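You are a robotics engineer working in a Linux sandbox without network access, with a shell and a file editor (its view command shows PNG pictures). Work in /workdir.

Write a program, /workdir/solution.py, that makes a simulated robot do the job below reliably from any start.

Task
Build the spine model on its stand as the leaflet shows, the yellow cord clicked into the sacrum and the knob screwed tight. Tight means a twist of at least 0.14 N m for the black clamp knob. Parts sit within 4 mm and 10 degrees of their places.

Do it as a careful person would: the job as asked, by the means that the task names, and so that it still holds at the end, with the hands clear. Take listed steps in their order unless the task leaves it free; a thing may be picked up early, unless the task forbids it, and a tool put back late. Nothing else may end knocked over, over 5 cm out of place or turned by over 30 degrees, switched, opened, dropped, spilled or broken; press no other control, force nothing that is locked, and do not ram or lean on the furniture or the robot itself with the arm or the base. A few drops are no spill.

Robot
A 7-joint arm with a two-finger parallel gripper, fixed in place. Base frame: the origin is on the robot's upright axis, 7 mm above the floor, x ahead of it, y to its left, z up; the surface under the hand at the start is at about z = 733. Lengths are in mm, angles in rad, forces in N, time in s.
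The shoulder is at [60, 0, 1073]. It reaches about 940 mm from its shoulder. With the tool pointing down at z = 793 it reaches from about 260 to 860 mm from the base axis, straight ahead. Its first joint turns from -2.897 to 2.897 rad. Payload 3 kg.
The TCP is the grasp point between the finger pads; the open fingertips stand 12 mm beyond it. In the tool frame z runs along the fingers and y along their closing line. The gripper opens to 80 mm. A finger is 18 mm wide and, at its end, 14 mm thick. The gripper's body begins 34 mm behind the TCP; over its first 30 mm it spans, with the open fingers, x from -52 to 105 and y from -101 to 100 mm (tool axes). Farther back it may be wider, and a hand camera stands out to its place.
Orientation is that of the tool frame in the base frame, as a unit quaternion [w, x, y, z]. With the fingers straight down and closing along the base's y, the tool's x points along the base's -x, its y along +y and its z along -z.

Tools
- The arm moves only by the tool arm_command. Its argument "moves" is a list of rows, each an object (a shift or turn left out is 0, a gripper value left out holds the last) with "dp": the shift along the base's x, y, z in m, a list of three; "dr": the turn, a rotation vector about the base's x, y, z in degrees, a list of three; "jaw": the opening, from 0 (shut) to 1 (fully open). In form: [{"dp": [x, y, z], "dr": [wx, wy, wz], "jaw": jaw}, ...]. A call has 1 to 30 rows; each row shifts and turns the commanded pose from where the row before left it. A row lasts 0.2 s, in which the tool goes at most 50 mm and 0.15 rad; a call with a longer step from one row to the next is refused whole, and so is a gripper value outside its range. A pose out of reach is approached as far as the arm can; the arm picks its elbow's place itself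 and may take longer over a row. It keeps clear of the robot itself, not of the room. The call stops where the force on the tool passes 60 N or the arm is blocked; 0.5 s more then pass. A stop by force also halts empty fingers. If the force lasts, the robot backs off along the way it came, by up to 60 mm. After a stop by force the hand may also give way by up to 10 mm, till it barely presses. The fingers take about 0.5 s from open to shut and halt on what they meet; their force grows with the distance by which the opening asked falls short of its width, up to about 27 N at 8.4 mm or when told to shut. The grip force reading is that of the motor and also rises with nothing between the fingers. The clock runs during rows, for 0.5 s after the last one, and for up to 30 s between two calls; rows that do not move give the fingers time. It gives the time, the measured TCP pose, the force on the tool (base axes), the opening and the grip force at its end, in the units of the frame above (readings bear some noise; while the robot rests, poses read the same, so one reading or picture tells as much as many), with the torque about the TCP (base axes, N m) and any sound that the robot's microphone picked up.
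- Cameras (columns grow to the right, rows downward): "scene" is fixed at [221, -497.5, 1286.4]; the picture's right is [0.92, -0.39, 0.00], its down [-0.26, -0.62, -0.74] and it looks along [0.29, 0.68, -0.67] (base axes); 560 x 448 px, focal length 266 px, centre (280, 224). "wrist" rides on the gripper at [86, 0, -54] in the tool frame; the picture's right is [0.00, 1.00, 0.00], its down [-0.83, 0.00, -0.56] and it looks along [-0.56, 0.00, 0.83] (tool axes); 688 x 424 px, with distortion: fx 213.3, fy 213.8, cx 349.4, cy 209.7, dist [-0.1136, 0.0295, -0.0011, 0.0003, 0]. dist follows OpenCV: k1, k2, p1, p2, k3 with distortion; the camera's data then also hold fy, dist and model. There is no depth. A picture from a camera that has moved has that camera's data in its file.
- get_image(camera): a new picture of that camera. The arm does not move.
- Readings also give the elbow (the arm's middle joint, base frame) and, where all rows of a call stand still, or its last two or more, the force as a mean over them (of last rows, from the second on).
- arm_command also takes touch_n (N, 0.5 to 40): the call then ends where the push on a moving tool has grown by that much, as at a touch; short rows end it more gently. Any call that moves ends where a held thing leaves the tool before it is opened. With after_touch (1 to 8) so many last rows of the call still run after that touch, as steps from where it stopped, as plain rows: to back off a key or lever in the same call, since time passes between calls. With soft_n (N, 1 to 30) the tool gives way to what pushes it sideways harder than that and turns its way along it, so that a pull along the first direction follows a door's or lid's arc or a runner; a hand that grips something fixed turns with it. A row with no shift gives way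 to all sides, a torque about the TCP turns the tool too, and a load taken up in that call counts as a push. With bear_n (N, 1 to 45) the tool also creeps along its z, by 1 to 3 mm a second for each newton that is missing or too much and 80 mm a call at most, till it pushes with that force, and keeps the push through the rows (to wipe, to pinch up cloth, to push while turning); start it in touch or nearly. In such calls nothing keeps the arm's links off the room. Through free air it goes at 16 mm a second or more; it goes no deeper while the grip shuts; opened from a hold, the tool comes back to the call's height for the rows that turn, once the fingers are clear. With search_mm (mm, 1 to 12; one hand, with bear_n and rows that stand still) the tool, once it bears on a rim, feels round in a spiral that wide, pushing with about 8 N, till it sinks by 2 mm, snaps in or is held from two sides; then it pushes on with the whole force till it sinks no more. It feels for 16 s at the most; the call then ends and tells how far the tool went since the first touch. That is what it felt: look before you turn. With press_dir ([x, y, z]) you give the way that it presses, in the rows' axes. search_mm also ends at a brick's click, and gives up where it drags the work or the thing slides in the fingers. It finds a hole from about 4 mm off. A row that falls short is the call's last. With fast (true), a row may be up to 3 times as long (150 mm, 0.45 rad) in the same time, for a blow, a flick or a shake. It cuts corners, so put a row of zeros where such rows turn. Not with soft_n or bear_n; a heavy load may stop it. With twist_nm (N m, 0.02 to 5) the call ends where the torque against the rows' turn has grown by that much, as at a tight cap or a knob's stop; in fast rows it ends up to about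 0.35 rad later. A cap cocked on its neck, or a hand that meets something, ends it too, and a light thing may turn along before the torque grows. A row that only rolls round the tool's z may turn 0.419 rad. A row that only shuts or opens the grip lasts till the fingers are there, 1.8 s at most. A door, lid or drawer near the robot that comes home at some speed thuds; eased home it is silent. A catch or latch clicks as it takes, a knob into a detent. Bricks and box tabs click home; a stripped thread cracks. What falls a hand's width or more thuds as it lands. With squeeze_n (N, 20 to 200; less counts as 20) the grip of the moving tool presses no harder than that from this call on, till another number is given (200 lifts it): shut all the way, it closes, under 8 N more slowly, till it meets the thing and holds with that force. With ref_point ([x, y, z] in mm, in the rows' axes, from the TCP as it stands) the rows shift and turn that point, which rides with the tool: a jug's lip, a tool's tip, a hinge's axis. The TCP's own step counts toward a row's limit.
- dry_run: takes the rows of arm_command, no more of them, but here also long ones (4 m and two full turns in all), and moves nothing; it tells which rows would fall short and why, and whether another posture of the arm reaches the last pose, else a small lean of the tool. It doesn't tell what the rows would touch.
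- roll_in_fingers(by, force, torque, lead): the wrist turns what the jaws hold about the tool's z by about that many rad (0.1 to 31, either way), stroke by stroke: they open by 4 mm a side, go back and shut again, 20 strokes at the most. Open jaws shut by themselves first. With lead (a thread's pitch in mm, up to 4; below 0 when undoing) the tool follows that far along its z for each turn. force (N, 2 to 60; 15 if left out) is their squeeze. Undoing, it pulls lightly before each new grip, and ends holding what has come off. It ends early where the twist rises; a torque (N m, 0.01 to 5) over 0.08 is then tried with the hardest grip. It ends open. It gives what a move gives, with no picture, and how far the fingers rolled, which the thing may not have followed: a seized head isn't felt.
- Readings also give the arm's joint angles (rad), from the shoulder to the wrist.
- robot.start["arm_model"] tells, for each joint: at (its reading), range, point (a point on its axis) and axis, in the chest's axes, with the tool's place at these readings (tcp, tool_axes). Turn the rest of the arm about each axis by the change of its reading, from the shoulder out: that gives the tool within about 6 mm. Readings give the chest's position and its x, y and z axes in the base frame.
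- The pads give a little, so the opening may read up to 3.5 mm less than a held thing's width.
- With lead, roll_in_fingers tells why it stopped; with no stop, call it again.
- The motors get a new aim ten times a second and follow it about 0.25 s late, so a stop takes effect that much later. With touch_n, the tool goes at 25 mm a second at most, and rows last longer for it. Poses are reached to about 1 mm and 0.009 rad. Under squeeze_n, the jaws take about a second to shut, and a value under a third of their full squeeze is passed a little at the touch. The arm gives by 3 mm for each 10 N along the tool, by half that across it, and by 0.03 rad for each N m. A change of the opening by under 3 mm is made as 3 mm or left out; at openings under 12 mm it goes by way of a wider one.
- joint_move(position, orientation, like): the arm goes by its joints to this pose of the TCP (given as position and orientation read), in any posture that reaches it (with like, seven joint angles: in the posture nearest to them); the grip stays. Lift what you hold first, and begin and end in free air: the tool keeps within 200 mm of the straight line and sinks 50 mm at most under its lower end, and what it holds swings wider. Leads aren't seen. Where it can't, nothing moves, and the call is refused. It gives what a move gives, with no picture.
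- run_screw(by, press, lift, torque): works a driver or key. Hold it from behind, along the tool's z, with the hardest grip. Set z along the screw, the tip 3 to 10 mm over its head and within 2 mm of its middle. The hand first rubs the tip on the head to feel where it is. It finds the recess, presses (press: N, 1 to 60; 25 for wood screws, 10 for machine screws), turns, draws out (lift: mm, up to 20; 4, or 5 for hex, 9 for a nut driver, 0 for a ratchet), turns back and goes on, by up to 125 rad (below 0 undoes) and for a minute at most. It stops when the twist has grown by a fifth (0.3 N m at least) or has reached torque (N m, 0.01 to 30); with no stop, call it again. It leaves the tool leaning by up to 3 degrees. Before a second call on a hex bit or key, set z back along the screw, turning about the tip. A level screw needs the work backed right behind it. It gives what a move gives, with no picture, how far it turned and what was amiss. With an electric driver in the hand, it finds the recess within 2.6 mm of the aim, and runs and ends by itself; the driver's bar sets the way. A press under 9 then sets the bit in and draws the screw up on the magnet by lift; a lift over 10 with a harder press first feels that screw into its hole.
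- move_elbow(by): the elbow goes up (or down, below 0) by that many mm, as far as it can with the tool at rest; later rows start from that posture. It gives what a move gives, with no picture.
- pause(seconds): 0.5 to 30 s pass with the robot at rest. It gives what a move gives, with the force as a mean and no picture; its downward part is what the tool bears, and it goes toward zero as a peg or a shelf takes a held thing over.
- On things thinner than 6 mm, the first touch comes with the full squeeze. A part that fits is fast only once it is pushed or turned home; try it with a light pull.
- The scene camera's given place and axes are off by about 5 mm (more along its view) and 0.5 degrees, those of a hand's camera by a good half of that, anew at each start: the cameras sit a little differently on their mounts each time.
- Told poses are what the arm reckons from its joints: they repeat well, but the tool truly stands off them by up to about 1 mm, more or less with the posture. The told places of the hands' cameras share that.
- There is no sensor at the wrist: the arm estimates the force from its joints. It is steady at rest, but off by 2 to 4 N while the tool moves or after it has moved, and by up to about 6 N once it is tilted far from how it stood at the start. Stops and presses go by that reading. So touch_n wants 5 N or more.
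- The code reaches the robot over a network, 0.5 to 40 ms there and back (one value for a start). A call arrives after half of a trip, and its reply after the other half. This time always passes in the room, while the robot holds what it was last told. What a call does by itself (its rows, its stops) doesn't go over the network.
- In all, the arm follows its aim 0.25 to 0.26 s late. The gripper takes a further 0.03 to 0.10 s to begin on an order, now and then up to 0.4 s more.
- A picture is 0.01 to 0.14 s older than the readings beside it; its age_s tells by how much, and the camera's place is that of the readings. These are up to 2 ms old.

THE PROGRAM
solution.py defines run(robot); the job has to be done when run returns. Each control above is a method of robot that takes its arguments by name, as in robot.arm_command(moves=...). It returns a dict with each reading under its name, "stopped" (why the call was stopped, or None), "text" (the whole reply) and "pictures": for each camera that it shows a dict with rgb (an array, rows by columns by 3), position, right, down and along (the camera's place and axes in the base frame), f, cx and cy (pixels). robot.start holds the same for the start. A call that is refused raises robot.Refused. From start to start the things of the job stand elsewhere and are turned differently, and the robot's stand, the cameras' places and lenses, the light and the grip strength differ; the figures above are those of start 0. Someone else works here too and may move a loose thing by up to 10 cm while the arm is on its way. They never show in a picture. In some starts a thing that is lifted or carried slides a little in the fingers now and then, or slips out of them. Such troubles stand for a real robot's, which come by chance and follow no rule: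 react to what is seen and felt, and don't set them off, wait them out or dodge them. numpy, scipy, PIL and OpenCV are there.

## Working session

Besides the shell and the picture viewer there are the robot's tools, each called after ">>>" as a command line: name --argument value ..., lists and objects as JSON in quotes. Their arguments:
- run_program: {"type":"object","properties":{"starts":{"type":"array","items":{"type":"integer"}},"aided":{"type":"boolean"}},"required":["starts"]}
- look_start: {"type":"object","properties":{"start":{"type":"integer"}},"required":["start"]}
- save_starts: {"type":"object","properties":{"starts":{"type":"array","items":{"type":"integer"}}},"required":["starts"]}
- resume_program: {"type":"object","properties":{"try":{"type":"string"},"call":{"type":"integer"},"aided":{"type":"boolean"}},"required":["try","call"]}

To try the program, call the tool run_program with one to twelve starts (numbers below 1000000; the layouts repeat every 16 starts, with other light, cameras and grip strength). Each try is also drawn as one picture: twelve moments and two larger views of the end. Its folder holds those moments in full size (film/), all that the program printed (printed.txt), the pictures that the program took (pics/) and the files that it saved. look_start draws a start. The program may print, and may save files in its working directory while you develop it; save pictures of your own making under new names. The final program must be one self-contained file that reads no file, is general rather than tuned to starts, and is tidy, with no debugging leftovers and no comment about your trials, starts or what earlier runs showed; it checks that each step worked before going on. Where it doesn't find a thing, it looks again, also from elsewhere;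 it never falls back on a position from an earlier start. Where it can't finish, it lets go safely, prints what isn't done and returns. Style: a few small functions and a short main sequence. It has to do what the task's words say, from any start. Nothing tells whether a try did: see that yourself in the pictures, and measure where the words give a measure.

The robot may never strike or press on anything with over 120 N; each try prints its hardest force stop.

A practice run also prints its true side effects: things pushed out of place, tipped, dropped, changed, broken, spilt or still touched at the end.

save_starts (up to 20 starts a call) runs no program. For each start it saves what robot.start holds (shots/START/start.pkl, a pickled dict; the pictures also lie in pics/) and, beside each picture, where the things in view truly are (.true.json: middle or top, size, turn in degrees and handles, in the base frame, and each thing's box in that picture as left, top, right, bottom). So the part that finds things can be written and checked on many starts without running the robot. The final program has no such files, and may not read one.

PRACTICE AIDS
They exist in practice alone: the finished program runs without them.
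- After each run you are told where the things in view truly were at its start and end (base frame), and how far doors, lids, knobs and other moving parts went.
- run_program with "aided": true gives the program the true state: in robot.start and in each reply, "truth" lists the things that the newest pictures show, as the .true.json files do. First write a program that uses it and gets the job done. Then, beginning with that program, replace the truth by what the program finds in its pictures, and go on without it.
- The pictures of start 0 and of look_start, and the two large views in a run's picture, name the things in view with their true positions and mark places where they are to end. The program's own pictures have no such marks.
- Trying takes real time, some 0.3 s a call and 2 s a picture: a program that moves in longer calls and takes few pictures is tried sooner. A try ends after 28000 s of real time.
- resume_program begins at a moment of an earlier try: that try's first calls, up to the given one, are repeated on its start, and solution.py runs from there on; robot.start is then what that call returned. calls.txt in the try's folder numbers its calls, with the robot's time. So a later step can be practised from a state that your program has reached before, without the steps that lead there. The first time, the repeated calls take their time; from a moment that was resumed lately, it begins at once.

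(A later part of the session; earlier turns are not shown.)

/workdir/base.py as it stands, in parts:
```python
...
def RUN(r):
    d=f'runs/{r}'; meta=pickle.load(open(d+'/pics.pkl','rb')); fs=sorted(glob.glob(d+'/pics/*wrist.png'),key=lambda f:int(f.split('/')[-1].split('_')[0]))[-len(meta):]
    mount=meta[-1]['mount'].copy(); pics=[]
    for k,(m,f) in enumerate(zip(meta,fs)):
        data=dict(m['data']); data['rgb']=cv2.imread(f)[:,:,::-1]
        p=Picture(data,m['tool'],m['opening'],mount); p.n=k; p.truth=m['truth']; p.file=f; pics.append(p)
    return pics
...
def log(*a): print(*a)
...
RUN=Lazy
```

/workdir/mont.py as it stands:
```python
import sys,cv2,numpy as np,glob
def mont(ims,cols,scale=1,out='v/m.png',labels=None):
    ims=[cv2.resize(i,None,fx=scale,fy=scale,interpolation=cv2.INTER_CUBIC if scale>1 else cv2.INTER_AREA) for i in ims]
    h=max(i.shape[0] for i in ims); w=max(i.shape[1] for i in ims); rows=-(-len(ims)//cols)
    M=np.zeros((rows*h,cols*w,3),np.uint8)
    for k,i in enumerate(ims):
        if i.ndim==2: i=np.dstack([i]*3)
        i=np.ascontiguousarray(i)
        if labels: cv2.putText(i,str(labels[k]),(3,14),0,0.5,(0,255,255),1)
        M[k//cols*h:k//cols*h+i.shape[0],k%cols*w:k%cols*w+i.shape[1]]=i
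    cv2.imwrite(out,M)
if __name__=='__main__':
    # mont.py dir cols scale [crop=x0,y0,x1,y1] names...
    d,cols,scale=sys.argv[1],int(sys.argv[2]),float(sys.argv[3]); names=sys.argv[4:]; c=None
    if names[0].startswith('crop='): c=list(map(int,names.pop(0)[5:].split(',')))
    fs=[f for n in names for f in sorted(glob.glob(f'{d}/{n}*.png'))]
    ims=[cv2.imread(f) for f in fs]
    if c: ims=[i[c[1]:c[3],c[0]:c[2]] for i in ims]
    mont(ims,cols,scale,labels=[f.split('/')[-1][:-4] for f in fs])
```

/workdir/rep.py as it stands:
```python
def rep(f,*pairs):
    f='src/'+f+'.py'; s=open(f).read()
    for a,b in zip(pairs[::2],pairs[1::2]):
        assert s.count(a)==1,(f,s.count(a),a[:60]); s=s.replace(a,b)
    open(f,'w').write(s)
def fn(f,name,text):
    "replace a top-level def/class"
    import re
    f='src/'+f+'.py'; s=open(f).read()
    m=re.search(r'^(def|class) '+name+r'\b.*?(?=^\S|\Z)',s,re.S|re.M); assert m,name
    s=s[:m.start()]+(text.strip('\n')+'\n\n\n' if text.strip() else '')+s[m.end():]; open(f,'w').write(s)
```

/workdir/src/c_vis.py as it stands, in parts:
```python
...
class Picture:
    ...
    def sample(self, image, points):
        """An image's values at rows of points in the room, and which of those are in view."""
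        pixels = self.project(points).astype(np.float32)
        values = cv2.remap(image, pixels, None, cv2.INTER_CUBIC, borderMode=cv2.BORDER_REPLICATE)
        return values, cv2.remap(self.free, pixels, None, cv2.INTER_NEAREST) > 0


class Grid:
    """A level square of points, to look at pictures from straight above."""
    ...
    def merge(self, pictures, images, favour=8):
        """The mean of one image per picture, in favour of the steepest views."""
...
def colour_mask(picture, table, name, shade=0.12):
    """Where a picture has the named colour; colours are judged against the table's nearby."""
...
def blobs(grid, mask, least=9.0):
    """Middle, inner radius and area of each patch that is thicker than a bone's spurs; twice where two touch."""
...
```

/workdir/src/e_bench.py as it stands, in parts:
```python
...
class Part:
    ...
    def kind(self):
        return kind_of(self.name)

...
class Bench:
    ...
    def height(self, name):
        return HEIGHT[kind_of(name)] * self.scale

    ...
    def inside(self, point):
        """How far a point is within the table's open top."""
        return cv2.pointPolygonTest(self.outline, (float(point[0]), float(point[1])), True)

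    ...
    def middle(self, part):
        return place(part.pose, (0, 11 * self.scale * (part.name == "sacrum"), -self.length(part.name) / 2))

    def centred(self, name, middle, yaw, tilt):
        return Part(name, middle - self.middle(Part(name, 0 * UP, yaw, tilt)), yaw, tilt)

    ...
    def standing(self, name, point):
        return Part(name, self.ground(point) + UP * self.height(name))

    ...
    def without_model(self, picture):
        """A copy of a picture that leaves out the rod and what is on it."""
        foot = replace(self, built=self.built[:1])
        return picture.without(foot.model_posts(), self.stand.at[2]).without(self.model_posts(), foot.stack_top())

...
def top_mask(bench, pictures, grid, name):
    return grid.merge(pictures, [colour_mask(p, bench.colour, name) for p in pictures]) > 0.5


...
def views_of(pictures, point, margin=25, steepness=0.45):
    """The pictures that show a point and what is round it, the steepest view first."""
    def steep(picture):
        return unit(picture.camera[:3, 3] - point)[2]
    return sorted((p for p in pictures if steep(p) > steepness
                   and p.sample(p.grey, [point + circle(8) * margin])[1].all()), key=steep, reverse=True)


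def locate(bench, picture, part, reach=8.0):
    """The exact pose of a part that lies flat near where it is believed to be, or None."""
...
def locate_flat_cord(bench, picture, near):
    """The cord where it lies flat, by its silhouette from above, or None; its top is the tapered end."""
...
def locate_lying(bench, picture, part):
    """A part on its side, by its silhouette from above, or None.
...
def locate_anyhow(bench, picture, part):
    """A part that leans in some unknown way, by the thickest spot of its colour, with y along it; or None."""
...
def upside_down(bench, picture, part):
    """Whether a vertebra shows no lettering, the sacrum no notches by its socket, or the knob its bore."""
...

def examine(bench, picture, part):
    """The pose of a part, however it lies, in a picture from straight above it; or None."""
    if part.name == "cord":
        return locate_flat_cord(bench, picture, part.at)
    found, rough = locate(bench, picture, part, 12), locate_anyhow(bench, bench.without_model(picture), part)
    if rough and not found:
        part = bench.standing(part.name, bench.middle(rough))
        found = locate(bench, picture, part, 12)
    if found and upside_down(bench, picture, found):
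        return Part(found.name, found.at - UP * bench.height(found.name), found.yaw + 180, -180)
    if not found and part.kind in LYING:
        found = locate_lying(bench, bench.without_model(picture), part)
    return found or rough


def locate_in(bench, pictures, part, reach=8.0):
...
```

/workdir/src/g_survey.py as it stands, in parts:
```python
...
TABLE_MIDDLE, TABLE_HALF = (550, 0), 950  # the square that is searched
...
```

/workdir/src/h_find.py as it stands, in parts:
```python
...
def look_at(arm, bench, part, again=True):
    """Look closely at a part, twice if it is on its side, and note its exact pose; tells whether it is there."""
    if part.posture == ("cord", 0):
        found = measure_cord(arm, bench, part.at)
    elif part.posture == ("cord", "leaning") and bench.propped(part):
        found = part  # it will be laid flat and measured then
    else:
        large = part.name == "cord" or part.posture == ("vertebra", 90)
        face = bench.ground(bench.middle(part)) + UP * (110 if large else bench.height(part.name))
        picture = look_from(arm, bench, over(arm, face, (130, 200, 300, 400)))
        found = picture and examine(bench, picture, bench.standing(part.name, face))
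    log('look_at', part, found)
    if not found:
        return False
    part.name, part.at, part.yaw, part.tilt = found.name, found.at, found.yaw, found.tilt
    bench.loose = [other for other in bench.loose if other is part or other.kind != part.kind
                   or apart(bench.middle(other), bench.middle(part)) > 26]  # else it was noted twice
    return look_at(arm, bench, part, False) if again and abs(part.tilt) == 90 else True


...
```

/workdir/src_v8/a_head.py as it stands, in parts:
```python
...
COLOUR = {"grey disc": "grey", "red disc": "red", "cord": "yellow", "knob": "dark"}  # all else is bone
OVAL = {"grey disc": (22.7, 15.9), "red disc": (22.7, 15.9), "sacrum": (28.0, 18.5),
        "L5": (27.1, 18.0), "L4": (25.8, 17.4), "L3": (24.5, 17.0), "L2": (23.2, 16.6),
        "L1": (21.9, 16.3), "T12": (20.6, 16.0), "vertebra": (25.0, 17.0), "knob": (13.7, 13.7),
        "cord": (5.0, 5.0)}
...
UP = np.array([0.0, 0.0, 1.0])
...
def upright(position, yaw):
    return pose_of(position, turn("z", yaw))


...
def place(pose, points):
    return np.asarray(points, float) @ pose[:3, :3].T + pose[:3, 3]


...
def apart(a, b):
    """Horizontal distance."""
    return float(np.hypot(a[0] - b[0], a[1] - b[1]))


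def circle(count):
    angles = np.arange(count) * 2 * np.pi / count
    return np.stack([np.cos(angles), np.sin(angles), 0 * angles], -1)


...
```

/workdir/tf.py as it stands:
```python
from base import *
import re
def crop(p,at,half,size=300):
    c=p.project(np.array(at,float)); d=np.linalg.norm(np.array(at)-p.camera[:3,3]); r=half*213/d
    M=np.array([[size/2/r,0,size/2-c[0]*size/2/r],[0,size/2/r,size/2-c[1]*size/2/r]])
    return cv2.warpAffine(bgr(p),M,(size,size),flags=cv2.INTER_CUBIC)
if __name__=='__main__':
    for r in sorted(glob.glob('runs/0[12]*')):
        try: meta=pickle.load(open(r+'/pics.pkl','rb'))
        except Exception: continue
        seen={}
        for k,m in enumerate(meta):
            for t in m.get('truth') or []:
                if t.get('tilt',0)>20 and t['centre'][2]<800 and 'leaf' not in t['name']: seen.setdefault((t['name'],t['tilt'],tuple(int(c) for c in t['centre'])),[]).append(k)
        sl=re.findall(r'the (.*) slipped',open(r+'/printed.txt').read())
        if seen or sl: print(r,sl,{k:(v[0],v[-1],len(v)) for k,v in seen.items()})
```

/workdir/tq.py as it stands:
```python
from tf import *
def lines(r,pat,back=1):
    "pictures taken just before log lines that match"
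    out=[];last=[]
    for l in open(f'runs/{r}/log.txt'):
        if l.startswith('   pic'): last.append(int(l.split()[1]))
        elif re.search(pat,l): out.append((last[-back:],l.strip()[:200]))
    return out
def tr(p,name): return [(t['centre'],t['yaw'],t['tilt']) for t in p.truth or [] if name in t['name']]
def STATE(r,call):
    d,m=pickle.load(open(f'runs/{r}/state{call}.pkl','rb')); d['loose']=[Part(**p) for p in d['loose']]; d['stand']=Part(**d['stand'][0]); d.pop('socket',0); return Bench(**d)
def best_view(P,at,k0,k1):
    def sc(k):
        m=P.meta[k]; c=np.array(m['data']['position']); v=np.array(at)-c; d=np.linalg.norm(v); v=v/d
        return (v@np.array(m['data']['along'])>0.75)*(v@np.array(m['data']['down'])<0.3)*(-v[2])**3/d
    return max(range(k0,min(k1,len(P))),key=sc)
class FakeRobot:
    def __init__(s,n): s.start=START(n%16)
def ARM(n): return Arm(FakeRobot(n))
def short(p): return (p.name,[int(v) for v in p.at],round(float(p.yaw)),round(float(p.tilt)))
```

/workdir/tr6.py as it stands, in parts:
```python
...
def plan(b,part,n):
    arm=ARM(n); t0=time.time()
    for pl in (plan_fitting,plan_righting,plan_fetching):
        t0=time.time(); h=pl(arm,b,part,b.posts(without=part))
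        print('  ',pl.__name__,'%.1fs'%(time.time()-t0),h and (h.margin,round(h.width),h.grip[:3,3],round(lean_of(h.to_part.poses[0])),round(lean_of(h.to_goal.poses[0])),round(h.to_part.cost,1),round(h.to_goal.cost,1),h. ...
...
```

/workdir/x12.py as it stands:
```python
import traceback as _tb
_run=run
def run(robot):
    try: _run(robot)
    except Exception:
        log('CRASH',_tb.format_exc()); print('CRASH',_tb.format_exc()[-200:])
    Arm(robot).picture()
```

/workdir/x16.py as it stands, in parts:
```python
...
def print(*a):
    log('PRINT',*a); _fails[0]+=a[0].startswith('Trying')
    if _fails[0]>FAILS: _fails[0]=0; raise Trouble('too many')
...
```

View /workdir/v/m.png

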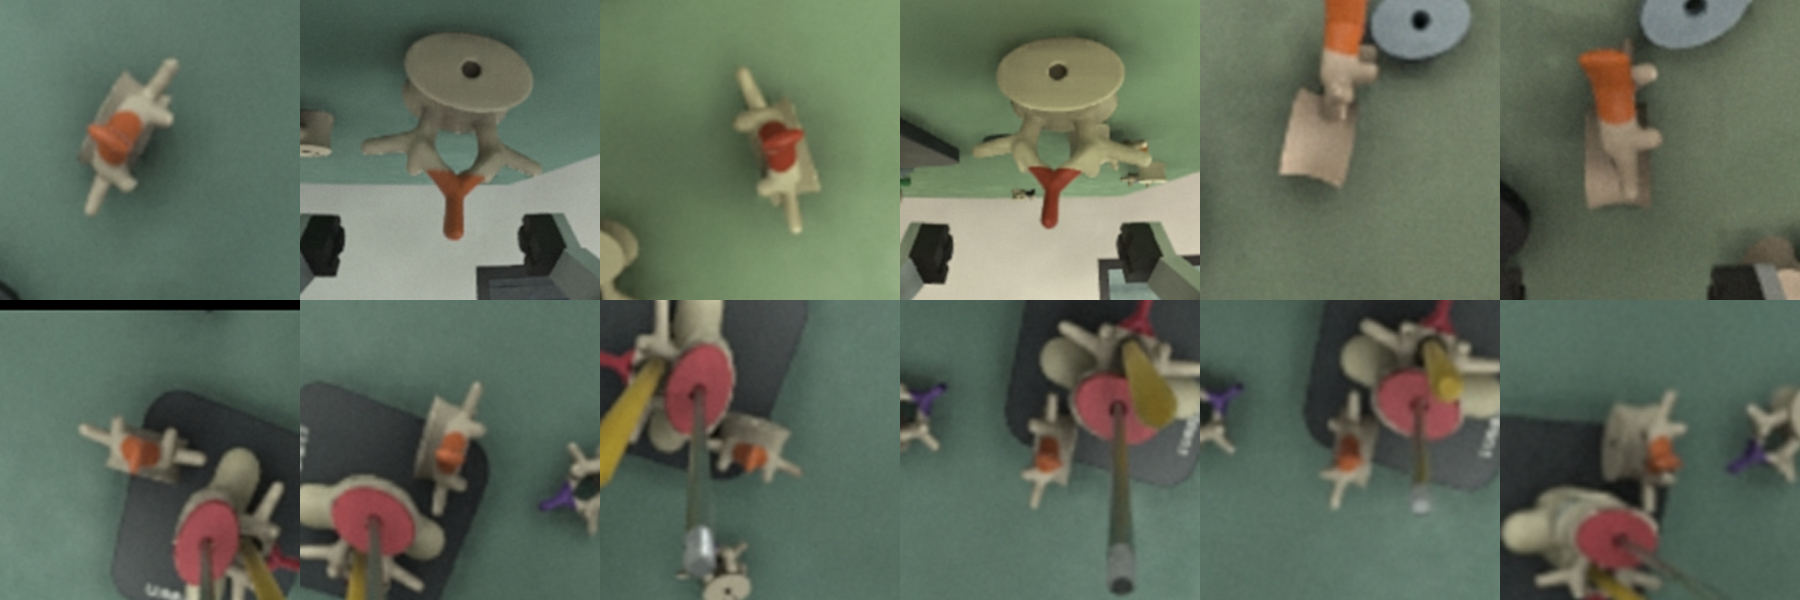

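```bash
cd /workdir && cat > td7.py <<'E'
from tq import *
import base; base.log=lambda *a:None
from multiprocessing import Pool
def cases(r):
    call=None;ks=[];n=0
    for l in open(f'runs/{r}/log.txt'):
        if l.startswith('STEP'): call=int(l.split()[-1])
        if l.startswith('   pic'): ks.append(int(l.split()[1]))
        elif l.startswith('parts'):
            if call: yield call,list(ks)
        elif not l.startswith(('   >','line','REFUSED','knob')): ks=[]
def one(r):
    out=[]; P=RUN(r); seen={}
    for call,ks in cases(r):
        T=[t for k in ks for t in P.meta[k]['truth'] or [] if 'vert' in t['name'] and t['centre'][2]>700]; U=[t for t in T if 60<t['tilt']<120]
        if not U: continue
        key=tuple(np.round(np.array(U[0]['centre'])/15)); seen[key]=seen.get(key,0)+1
        if seen[key]>3: continue
        b=STATE(r,call); pics=[b.without_model(P[k]) for k in ks]; g=Grid([*TABLE_MIDDLE,b.z+24],TABLE_HALF,2.0); tb=top_mask(b,pics,g,'table')
        m0=top_mask(b,pics,g,'bone'); m1=g.merge(pics,[colour_mask(p,b.colour,'bone',0.6) for p in pics])>0.5; res=[]
        for m,least in ((ndimage.binary_dilation(m0,iterations=5)&~tb,12),(ndimage.binary_closing(m0,iterations=6)&~tb,10),(ndimage.binary_closing(m1,iterations=6)&~tb,10)):
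            B=[(at,ra/b.scale,ar/b.scale**2) for at,ra,ar in blobs(g,m) if b.inside(at)>40]
            hit=[(round(ra),round(ar)) for at,ra,ar in B if apart(at,U[0]['centre'])<35][:1]
            res.append((hit,[(int(apart(at,b.tip)),round(ra),round(ar)) for at,ra,ar in B if least<ra<36 and 500<ar<2500 and all(apart(at,t['centre'])>50 for t in T)]))
        out.append((r,len(ks),int(apart(U[0]['centre'],b.tip)),int(U[0]['centre'][2]-b.z),*res))
    return out
if __name__=='__main__':
    with Pool(2) as pool:
        for out in pool.imap(one,'030_start94 033_start9 034_start0 046_start104 046_start106 047_start115 047_start116 047_start125'.split()):
            for x in out: print(*x,flush=True)
E
time python3 td7.py
```

```text
030_start94 6 193 29 ([(17, 1680)], [(58, 12, 762)]) ([(14, 1145)], []) ([(16, 1323)], [])
030_start94 12 193 29 ([(17, 1729)], [(58, 12, 762)]) ([(15, 891)], []) ([(16, 1422)], [])
030_start94 18 193 29 ([(17, 1661)], [(59, 12, 918)]) ([(15, 944)], []) ([(16, 1449)], [])
030_start94 6 211 29 ([(18, 1786)], [(59, 12, 865)]) ([(14, 679)], []) ([(17, 1509)], [])
030_start94 12 211 29 ([(17, 1737)], []) ([(14, 698)], []) ([(16, 1521)], [])
030_start94 18 211 29 ([(17, 1706)], [(59, 12, 1305)]) ([(14, 656)], []) ([(16, 1521)], [])
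030_start94 6 237 29 ([(17, 1760)], [(59, 12, 952)]) ([(15, 906)], []) ([(17, 1532)], [])
030_start94 12 237 29 ([(17, 1782)], [(58, 12, 895)]) ([(16, 956)], []) ([(17, 1547)], [])
030_start94 18 237 29 ([(17, 1703)], [(58, 12, 986)]) ([(15, 948)], []) ([(17, 1487)], [])
030_start94 6 271 29 ([(18, 1748)], [(59, 12, 823)]) ([(15, 880)], []) ([(16, 1456)], [])
030_start94 12 271 29 ([(17, 1771)], [(57, 12, 842)]) ([(15, 876)], []) ([(16, 1449)], [])
030_start94 18 271 29 ([(17, 1718)], [(57, 14, 1001)]) ([(15, 861)], []) ([(17, 1073)], [])
030_start94 6 304 29 ([(18, 1710)], [(58, 12, 899)]) ([(16, 895)], []) ([(16, 1407)], [])
030_start94 12 304 29 ([(18, 1748)], [(58, 12, 880)]) ([(16, 1054)], []) ([(16, 1130)], [])
030_start94 18 304 29 ([(18, 1725)], [(58, 12, 1009)]) ([(16, 982)], []) ([(16, 1115)], [])
030_start94 6 336 29 ([(17, 1615)], [(59, 12, 940)]) ([(14, 770)], []) ([(16, 1104)], [])
030_start94 12 336 29 ([(17, 1691)], [(56, 14, 1024)]) ([(12, 713)], []) ([(16, 1115)], [])
030_start94 18 336 29 ([(17, 1680)], [(56, 14, 1081)]) ([(12, 683)], []) ([(16, 1122)], [])
030_start94 6 364 29 ([(17, 1744)], [(59, 12, 914)]) ([(14, 1122)], []) ([(17, 1414)], [])
030_start94 12 364 29 ([(17, 1779)], [(58, 12, 940)]) ([(14, 884)], []) ([(17, 1437)], [])
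030_start94 18 364 29 ([(17, 1835)], []) ([(14, 751)], []) ([(17, 1502)], [])
030_start94 6 385 29 ([], [(59, 12, 918)]) ([], []) ([], [])
030_start94 12 385 29 ([], [(57, 14, 978)]) ([], []) ([], [])
030_start94 18 385 29 ([], [(58, 12, 963)]) ([], []) ([], [])
030_start94 6 397 29 ([], [(58, 12, 1009)]) ([], []) ([], [])
030_start94 12 397 29 ([], [(57, 12, 990)]) ([], []) ([], [])
030_start94 18 397 29 ([], [(58, 12, 922)]) ([], []) ([], [])
030_start94 6 414 29 ([], []) ([(14, 823)], []) ([(17, 1331)], [])
030_start94 12 414 29 ([], [(57, 12, 971)]) ([(14, 808)], []) ([(17, 1543)], [])
030_start94 18 414 29 ([], [(57, 12, 978)]) ([(14, 808)], []) ([(17, 1532)], [])
030_start94 6 429 29 ([], [(59, 12, 849)]) ([], []) ([], [])
030_start94 12 429 29 ([], [(58, 12, 853)]) ([], []) ([], [])
030_start94 18 429 29 ([], [(58, 12, 910)]) ([], []) ([], [])
030_start94 6 433 29 ([], [(59, 12, 880)]) ([], []) ([], [])
030_start94 12 433 29 ([], [(58, 14, 903)]) ([], []) ([], [])
030_start94 18 433 29 ([], [(58, 14, 1058)]) ([], []) ([], [])
033_start9 6 187 37 ([(19, 1548)], []) ([(15, 1015)], []) ([(18, 1320)], [])
034_start0 7 551 37 ([(11, 294)], []) ([], []) ([(16, 1403)], [])
034_start0 14 551 37 ([(17, 1606)], []) ([(13, 1027)], []) ([(16, 1422)], [])
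034_start0 21 551 37 ([(16, 1575)], []) ([(13, 940)], []) ([(16, 1403)], [])
034_start0 7 473 36 ([(20, 1845)], []) ([(17, 1363)], [(66, 11, 513)]) ([(20, 1602)], [(66, 11, 517)])
034_start0 7 473 36 ([(21, 1861)], []) ([(18, 1434)], []) ([(19, 1579)], [])
034_start0 14 473 36 ([(21, 1924)], []) ([(18, 1481)], []) ([(20, 1602)], [])
046_start104 7 101 30 ([(19, 1598)], []) ([(16, 1142)], []) ([(17, 1372)], [])
046_start104 14 101 30 ([(19, 1627)], []) ([(16, 1054)], []) ([(17, 1380)], [])
046_start104 21 101 30 ([(19, 1648)], []) ([(16, 1079)], []) ([(17, 1351)], [])
046_start106 7 470 36 ([(22, 3335)], [(62, 16, 2424), (57, 14, 2424)]) ([(19, 2847)], []) ([(21, 3107)], [])
046_start106 14 470 36 ([(23, 3399)], [(62, 14, 1986), (57, 14, 1986)]) ([(18, 2793)], []) ([(20, 2975)], [])
046_start106 21 470 36 ([(22, 2897)], [(63, 15, 2096), (56, 14, 2096)]) ([(18, 2428)], []) ([(20, 2670)], [])
047_start115 6 150 32 ([(18, 1950)], []) ([(15, 989)], []) ([(17, 1463)], [])
047_start116 6 59 56 ([(19, 2419)], [(68, 14, 2194), (62, 14, 2194)]) ([(14, 859)], []) ([(19, 2091)], [(55, 21, 2328)])
047_start116 12 59 56 ([(20, 2102)], [(63, 14, 2186), (69, 12, 2186)]) ([(15, 843)], []) ([(19, 1896)], [(62, 13, 1309)])
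047_start116 18 59 56 ([(20, 1721)], [(62, 14, 2270), (71, 14, 2270)]) ([(14, 874)], []) ([(18, 1870)], [(68, 12, 603)])
047_start116 6 178 40 ([(18, 1927)], [(62, 14, 2251), (73, 12, 2251)]) ([(14, 1458)], []) ([(17, 1725)], [])
047_start116 12 178 40 ([(18, 1881)], [(62, 14, 2350), (72, 14, 2350)]) ([(12, 1049)], []) ([(18, 1755)], [(61, 19, 1778)])
047_start116 18 178 40 ([(18, 1896)], [(62, 14, 2312), (72, 14, 2312)]) ([(12, 1183)], []) ([(17, 1706)], [(58, 20, 2282)])
047_start125 7 154 37 ([(19, 1841)], []) ([(15, 931)], []) ([(18, 1862)], [])
047_start125 7 154 37 ([(19, 1837)], []) ([(15, 982)], []) ([(18, 1854)], [])
047_start125 14 154 37 ([(18, 2062)], []) ([(15, 961)], []) ([(17, 1709)], [])
047_start125 7 181 37 ([(16, 1748)], []) ([(13, 974)], []) ([(16, 1552)], [])
047_start125 14 181 37 ([(18, 1854)], []) ([(13, 1097)], []) ([(16, 1548)], [])
047_start125 7 163 30 ([(19, 1973)], []) ([(15, 923)], []) ([(18, 1263)], [])
047_start125 14 163 30 ([(19, 1981)], []) ([(15, 1037)], []) ([(18, 1395)], [])
047_start125 21 163 30 ([(19, 2011)], []) ([(15, 931)], []) ([(18, 1373)], [])
real	2m18.151s
user	3m56.493s
sys	0m5.611s
```

```bash
cd /workdir && cat > e10.py <<'E'
from rep import *
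fn('e_bench','top_mask','''
def top_mask(bench, pictures, grid, name, shade=0.12):
    return grid.merge(pictures, [colour_mask(p, bench.colour, name, shade) for p in pictures]) > 0.5
''')
fn('e_bench','spot_parts','''
def spot_parts(bench, pictures, centre, half):
    """Rough places of the discs and bones in a square of the table; a large bone may be of either kind."""
    def spot(name, level, areas, least=12, on_end=False):
        grid = Grid([centre[0], centre[1], bench.z + level], half, 2.0)
        mask = top_mask(bench, pictures, grid, COLOUR.get(name, "bone"), 0.45 if on_end else 0.12)
        if on_end:  # then its coloured tip hides its middle
            mask = ndimage.binary_closing(mask, iterations=6) & ~top_mask(bench, pictures, grid, "table")
        return [bench.standing(name, at) for at, radius, area in blobs(grid, mask, min(least, 9))
                if least < radius / bench.scale < 36 and areas[0] < area / bench.scale ** 2 < areas[1]
                and bench.inside(at) > 8 and apart(at, bench.tip) > 30]

    bones = ([] if bench.built else spot("sacrum", 38, (2200, 7000))) + spot("vertebra", 24, (700, 4500))
    discs, fallen = [], spot("vertebra", 24, (700, 3500), on_end=True)
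    for name in "grey disc", "red disc":
        discs += spot(name, 9, (500, 2600))
        fallen += spot(name, 18, (220, 900), 3)
    return bones + discs + [part for part in fallen
                            if bench.inside(part.at) > 40 and all(apart(part.at, bone.at) > 62 for bone in bones)]
''')
E
python3 e10.py; cat > td8.py <<'E'
from tq import *
import base; base.log=lambda *a:None
from multiprocessing import Pool
def one(r):
    P=RUN(r); out=[]; call=None; ks=[]
    for l in open(f'runs/{r}/log.txt'):
        if l.startswith('STEP'): call=int(l.split()[-1])
        if l.startswith('   pic'): ks.append(int(l.split()[1]))
        if call and (l.startswith('parts') and len(out)<150 or re.match("look_at Part.name='(L|T|v)",l)):
            b=STATE(r,call); p=P[ks[-1]]; bone=colour_mask(p,b.colour,'bone',0.6)*1.0
            for t in p.truth or []:
                if 'vert' not in t['name'] or not 700<t['centre'][2]<800: continue
                g=b.standing('vertebra',place(upright(np.array(t['centre']),t['yaw']),[0,-22*(t['tilt']<5),0]))
                if not views_of([p],g.at): continue
                for j in ([0] if t['tilt']<5 else circle(6)*9):
                    f=locate(b,p,replace(g,at=g.at+j),12)
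                    if f:
                        ring=[place(f.pose,circle(36)*[*OVAL[f.name],0]*0.75*b.scale)]
                        out.append((60<t['tilt']<120,p.sample(bone,ring)[0].mean(),r,ks[-1]))
    return out
if __name__=='__main__':
    with Pool(2) as pool: O=sum(pool.map(one,[r[5:] for g in ('034','046','047') for r in sorted(glob.glob('runs/'+g+'*'))]),[])
    for v in (False,True): X=sorted(o[1:] for o in O if o[0]==v); print(v,len(X),np.percentile([x[0] for x in X],(0,1,5,50,90,100)),X[-6:] if v else X[:6])
E
time python3 td8.py
```

```text
False 1488 [0.21 0.64 1.   1.   1.   1.01] [(np.float64(0.20683953041023212), '047_start126', 158), (np.float64(0.3810718329655679), '047_start126', 158), (np.float64(0.5559434657447532), '046_start108', 160), (np.float64(0.5559434657447532), '046_start108', 160), (np.float64(0.5601162637386652), '046_start108', 160), (np.float64(0.5800414405029086), '046_start108', 220)]
True 90 [0.16 0.16 0.42 0.81 1.   1.01] [(np.float64(1.004905215939895), '047_start116', 174), (np.float64(1.0053184781799145), '047_start116', 220), (np.float64(1.0056816761191132), '047_start116', 246), (np.float64(1.0062458355290194), '047_start116', 246), (np.float64(1.0114545506043617), '047_start125', 102), (np.float64(1.013534413553619), '046_start104', 279)]
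real	1m34.091s
user	2m46.122s
sys	0m5.238s
```

```bash
cd /workdir && cat > e11.py <<'E'
from rep import *
fn('e_bench','examine','''
def examine(bench, picture, part):
    """The pose of a part, however it lies, in a picture from straight above it; or None."""
    guess, clear = bench.standing(part.name, bench.middle(part)), bench.without_model(picture)
    if part.name == "cord":
        return locate_flat_cord(bench, picture, guess.at)
    found, rough = locate(bench, picture, guess, 12), locate_anyhow(bench, clear, guess)
    if rough and not found:
        guess = bench.standing(part.name, bench.middle(rough))
        found = locate(bench, picture, guess, 12)
    if found and upside_down(bench, picture, found):
        found = Part(found.name, found.at - UP * bench.height(found.name), found.yaw + 180, -180)
    lying = (not found or abs(part.tilt) == 90) and locate_lying(bench, clear, guess)
    return lying or found or rough
''')
rep('h_find','examine(bench, picture, bench.standing(part.name, face))','examine(bench, picture, part)')
E
python3 e11.py; sed -n '/^def look_at/,/^def search/p' src/h_find.py; cat > td9.py <<'E'
from tr6 import *
base.log=lambda *a:None
for r,call,n in (('047_start120',395,120),('047_start123',304,123),('047_start124',388,124)):
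    b=STATE(r,call); P=RUN(r); t=[t for m in P.meta[-30:] for t in m['truth'] or [] if 'disc' in t['name'] and t['tilt']==90][-1]
    f=b.centred('grey disc',np.array(t['centre']),t['yaw'],90); b.loose=[q for q in b.loose if apart(q.at,f.at)>30]+[f]; b.tried=[]; print(r,short(f)); plan(b,f,n)
E
python3 td9.py
```

```text
def look_at(arm, bench, part, again=True):
    """Look closely at a part, twice if it is on its side, and note its exact pose; tells whether it is there."""
    if part.posture == ("cord", 0):
        found = measure_cord(arm, bench, part.at)
    elif part.posture == ("cord", "leaning") and bench.propped(part):
        found = part  # it will be laid flat and measured then
    else:
        large = part.name == "cord" or part.posture == ("vertebra", 90)
        face = bench.ground(bench.middle(part)) + UP * (110 if large else bench.height(part.name))
        picture = look_from(arm, bench, over(arm, face, (130, 200, 300, 400)))
        found = picture and examine(bench, picture, part)
    log('look_at', part, found)
    if not found:
        return False
    part.name, part.at, part.yaw, part.tilt = found.name, found.at, found.yaw, found.tilt
    bench.loose = [other for other in bench.loose if other is part or other.kind != part.kind
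                   or apart(bench.middle(other), bench.middle(part)) > 26]  # else it was noted twice
    return look_at(arm, bench, part, False) if again and abs(part.tilt) == 90 else True


def search(arm, bench, radii=RADII):
047_start120 ('grey disc', [668, -166, 759], 157, 90)
   plan_fitting 0.0s None
   plan_righting 4.1s (12, 46, array([ 0.  ,  7.05, -7.46]), -20, 40, np.float64(2.8), np.float64(0.2), ('grey disc', [592, -332, 752], 58, 150))
   plan_fetching 0.4s (12, 46, array([ 0. ,  7.5, -4.9]), 0, 0, np.float64(3.5), np.float64(0.0), ('grey disc', [591, -326, 759], 157, 90))
047_start123 ('grey disc', [618, 12, 750], 87, 90)
   plan_fitting 0.0s None
   plan_righting 8.7s None
   plan_fetching 1.2s (12, 40, array([ 0.  ,  7.5 , -4.64]), 0, 0, np.float64(1.3), np.float64(0.0), ('grey disc', [468, -197, 750], 87, 90))
047_start124 ('grey disc', [704, -160, 754], -130, 90)
   plan_fitting 0.0s None
   plan_righting 4.4s (4, 46, array([ 0.  ,  6.5 , -8.61]), 30, -30, np.float64(2.5), np.float64(0.2), ('grey disc', [522, -196, 747], 67, 150))
   plan_fetching 2.0s (12, 49, array([-0.53,  7.34, -6.33]), -12, -12, np.float64(2.7), np.float64(0.0), ('grey disc', [516, -192, 754], -130, 90))
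```

```bash
cd /workdir && ls && cat mk.sh && wc -l src/*.py main.py && cat main.py
```

```text
base.py
col0.py
cols.pkl
dbg.py
e1.py
e10.py
e11.py
e2.py
e3.py
e4.py
e5.py
e6.py
e7.py
e8.py
e9.py
ed1.py
ed2.py
ed3.py
ev.sh
kin0.py
lg.sh
lib0.py
main.py
mk.sh
mont.py
pics
rep.py
runs
shots
show.py
solution.py
src
src_v1
src_v2
src_v3
src_v4
src_v5
src_v6
src_v7
src_v8
start0
t1.py
t2.py
t3.py
t4.py
t5.py
t6.py
ta.py
ta1.py
ta2.py
ta3.py
ta4.py
ta5.py
ta6.py
ta7.py
ta8.py
ta9.py
tb.py
tb1.py
tb2.py
tb3.py
tb4.py
tb5.py
tb6.py
tc.py
tc1.py
tc2.py
tc3.py
tc4.py
tc5.py
tc6.py
tc7.py
tc8.py
tc9.py
td1.py
td2.py
td3.py
td4.py
td5.py
td6.py
td7.py
td8.py
td9.py
tdrift.py
tf.py
tf2.py
tg.py
ti.py
ti2.py
ti3.py
ti4.py
ti5.py
ti6.py
ti7.py
ti8.py
tk.py
tl.py
tm.py
tp.py
tq.py
tq2.py
tq3.py
tq4.py
tr.py
tr1.py
tr2.py
tr3.py
tr4.py
tr5.py
tr6.py
tr7.py
ts.py
tv1.py
tv2.py
tv3.py
ty.py
tz.py
tz2.py
tz3.py
tz4.py
tz5.py
tz6.py
tz7.py
tz8.py
v
v1.png
x1.py
x10.py
x11.py
x12.py
x13.py
x14.py
x15.py
x16.py
x2.py
x3.py
x4.py
x5.py
x6.py
x7.py
x8.py
x9.py
#!/bin/bash
# mk.sh ["settings" experiment.py]
cd /workdir; (cat src/*.py main.py dbg.py; echo "import os; $1"; [ -n "$2" ] && cat $2; cat x12.py) > solution.py; python3 -c "import ast;ast.parse(open('solution.py').read())"
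   103 src/a_head.py
   104 src/b_kin.py
   261 src/c_vis.py
    71 src/d_arm.py
   481 src/e_bench.py
   146 src/f_plan.py
   134 src/g_survey.py
   130 src/h_find.py
   328 src/i_hold.py
   341 src/j_fit.py
    12 main.py
  2111 total
def run(robot):
    arm, done = Arm(robot), []
    try:
        bench = prepare(arm)
        done = bench.built
        for name in ORDER:
            do_step(arm, bench, name)
            done.append(name)
        rise(arm, bench)
        print("The spine model is built.")
    except (Trouble, robot.Refused) as trouble:
        print(f"Stopped: {trouble}. Not done: {', '.join(ORDER[len(done):]) or 'raising the hand'}.")
```

```bash
cd /workdir && cat dbg.py x16.py ev.sh lg.sh
```

```text
import pickle as _pk, time as _tm
np.set_printoptions(precision=2,suppress=True,linewidth=220)
_CALLS=[-1]; _PICS=[]; _LOG=open('log.txt','w'); _T0=_tm.time(); _TRUTH={}
import builtins as _bi
def log(*a): _bi.print(*a,file=_LOG,flush=True)
def _picture(self):
    _CALLS[0]+=1
    o=self.robot.get_image(camera="wrist"); data=o["pictures"]["wrist"]; _TRUTH['t']=o.get('truth')
    _PICS.append(dict(data={k:v for k,v in data.items() if k!='rgb'},tool=self.pose,opening=self.opening,mount=self.mount.copy(),truth=o.get('truth')))
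    _pk.dump(_PICS,open('pics.pkl','wb')); log('   pic',len(_PICS)-1)
    p=Picture(data,self.pose,self.opening,self.mount); p.n=len(_PICS)-1
    return p
Arm.picture=_picture
_note=Arm.note
def _n(self,r):
    _CALLS[0]+=1
    _note(self,r)
    if r['time']>2500: raise RuntimeError('too long')
    extra={k:(v if not isinstance(v,str) else v[:70]) for k,v in r.items() if k not in('time','position','force','moment','gripper_width','finger_force','stopped','text','pictures','truth','orientation','joint angles','elbow','chest position','chest axes','arm_model','mean force') and not k.startswith('joints')}
    log("   >",_CALLS[0],r["time"],'(%d)'%(_tm.time()-_T0),r['position'],'F',r['force'],'Mz',r['moment'][2],'w',r['gripper_width'],'q',self.joints,extra or '')
    return r
Arm.note=_n
def save(arm,bench):
    log('STEP',len(bench.built),'call',_CALLS[0])
    d={k:v for k,v in bench.__dict__.items()}; d['loose']=[p.__dict__ for p in bench.loose]; d['stand']=[bench.stand.__dict__]
    _pk.dump(d,open('bench.pkl','wb')); _pk.dump((d,arm.mount),open('state%d.pkl'%_CALLS[0],'wb'))
def restore(robot,run,call):
    arm=Arm(robot); d,m=_pk.load(open(f'/workdir/runs/{run}/state{call}.pkl','rb')); arm.mount[:]=m; _CALLS[0]=call
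    d['loose']=[Part(**p) for p in d['loose']]; d['stand']=Part(**d['stand'][0]); return arm,Bench(**d)
def knob_truth():
    return [(t['name'][:5],[int(c) for c in t['centre']],int(t['yaw']),t['tilt']) for t in _TRUTH['t'] or [] if 'knob' in t['name'] or 'stand' in t['name']]
_S=int(os.getcwd().split('start')[-1]); _rng=np.random.default_rng(_S+SEED); _dropped=set(); _put_on=put_on
_NM={'L5':'red tipped','L4':'orange','L3':'green','L2':'blue','L1':'purple','T12':'black tipped','grey disc':'grey sp','red disc':'red sp','knob':'knob','cord':'cord','sacrum':'sacrum'}
def _truth(arm,bench,name):
    arm.picture(); return [(place(np.linalg.inv(bench.stand.pose),t['centre']).round().astype(int).tolist(),int(wrap(t['yaw']-bench.stand.yaw)),t['tilt']) for t in _TRUTH['t'] or [] if _NM[name] in t['name'] and (name!='grey disc' or apart(t['centre'],bench.tip)<170)]
def put_on(arm,bench,hold):
    key=len(bench.built),hold.part.name
    if key not in _dropped and hold.part.name in DROP:
        _dropped.add(key); az=bearing(bench.tip-arm.chain.shoulder)
        def poses():
            for _ in range(40):
                at=bench.tip+turn('z',az+180+_rng.uniform(-120,120))@[_rng.uniform(*NEAR),0,0]+UP*(_rng.uniform(50,80)+200*(hold.part.name=='cord'))
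                yield hand_pose(at,az+_rng.uniform(-90,90),np.clip(lean_of(arm.pose)+_rng.uniform(-1,1)*TILT,-50,65))@pose_of(0*UP,turn('x',_rng.uniform(-1,1)*TILT))
        go_to(arm,bench,poses()); arm.jaws(80); arm.jaws(0); log('DROPPED',hold.part.name,place(np.linalg.inv(bench.stand.pose),arm.pose[:3,3]).round(),_truth(arm,bench,hold.part.name)); check_grip(arm,hold)
    _put_on(arm,bench,hold)
_fails=[0]
def print(*a):
    log('PRINT',*a); _fails[0]+=a[0].startswith('Trying')
    if _fails[0]>FAILS: _fails[0]=0; raise Trouble('too many')
def run(robot):
    arm=Arm(robot); bench=prepare(arm)
    for name in list(ORDER[:STEPS]):
        _fails[0]=0
        try:
            do_step(arm,bench,name); bench.built.append(name); log('DONE',name,arm.reply['time'])
        except Trouble as t:
            log('FAILED',name,t,_truth(arm,bench,name)); break
#!/bin/bash
# ev.sh RUN [extra regex]: events of the tries of a run
for d in /workdir/runs/$1_*; do echo "== $d"; grep -E "^(DROPPED|DONE|FAILED|KNOBON|TROUBLE|CRASH|LAID|CORD|[A-Za-z]*Error|$2)" $d/log.txt | sed -E 's/Part\(name=//g; s/np.float64//g; s/array//g; s/(\.[0-9]{2})[0-9]+/\1/g' | cut -c1-${3:-170}; done
#!/bin/bash
# lg.sh run [regex]
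grep -v '^   ' runs/$1/log.txt | grep -E "${2:-.}" | sed -E 's/Part\(name=//g; s/np.float64//g; s/at=array//g; s/array//g; s/([0-9]\.[0-9]{2})[0-9]+/\1/g; s/ +/ /g; s/[()]//g'
```

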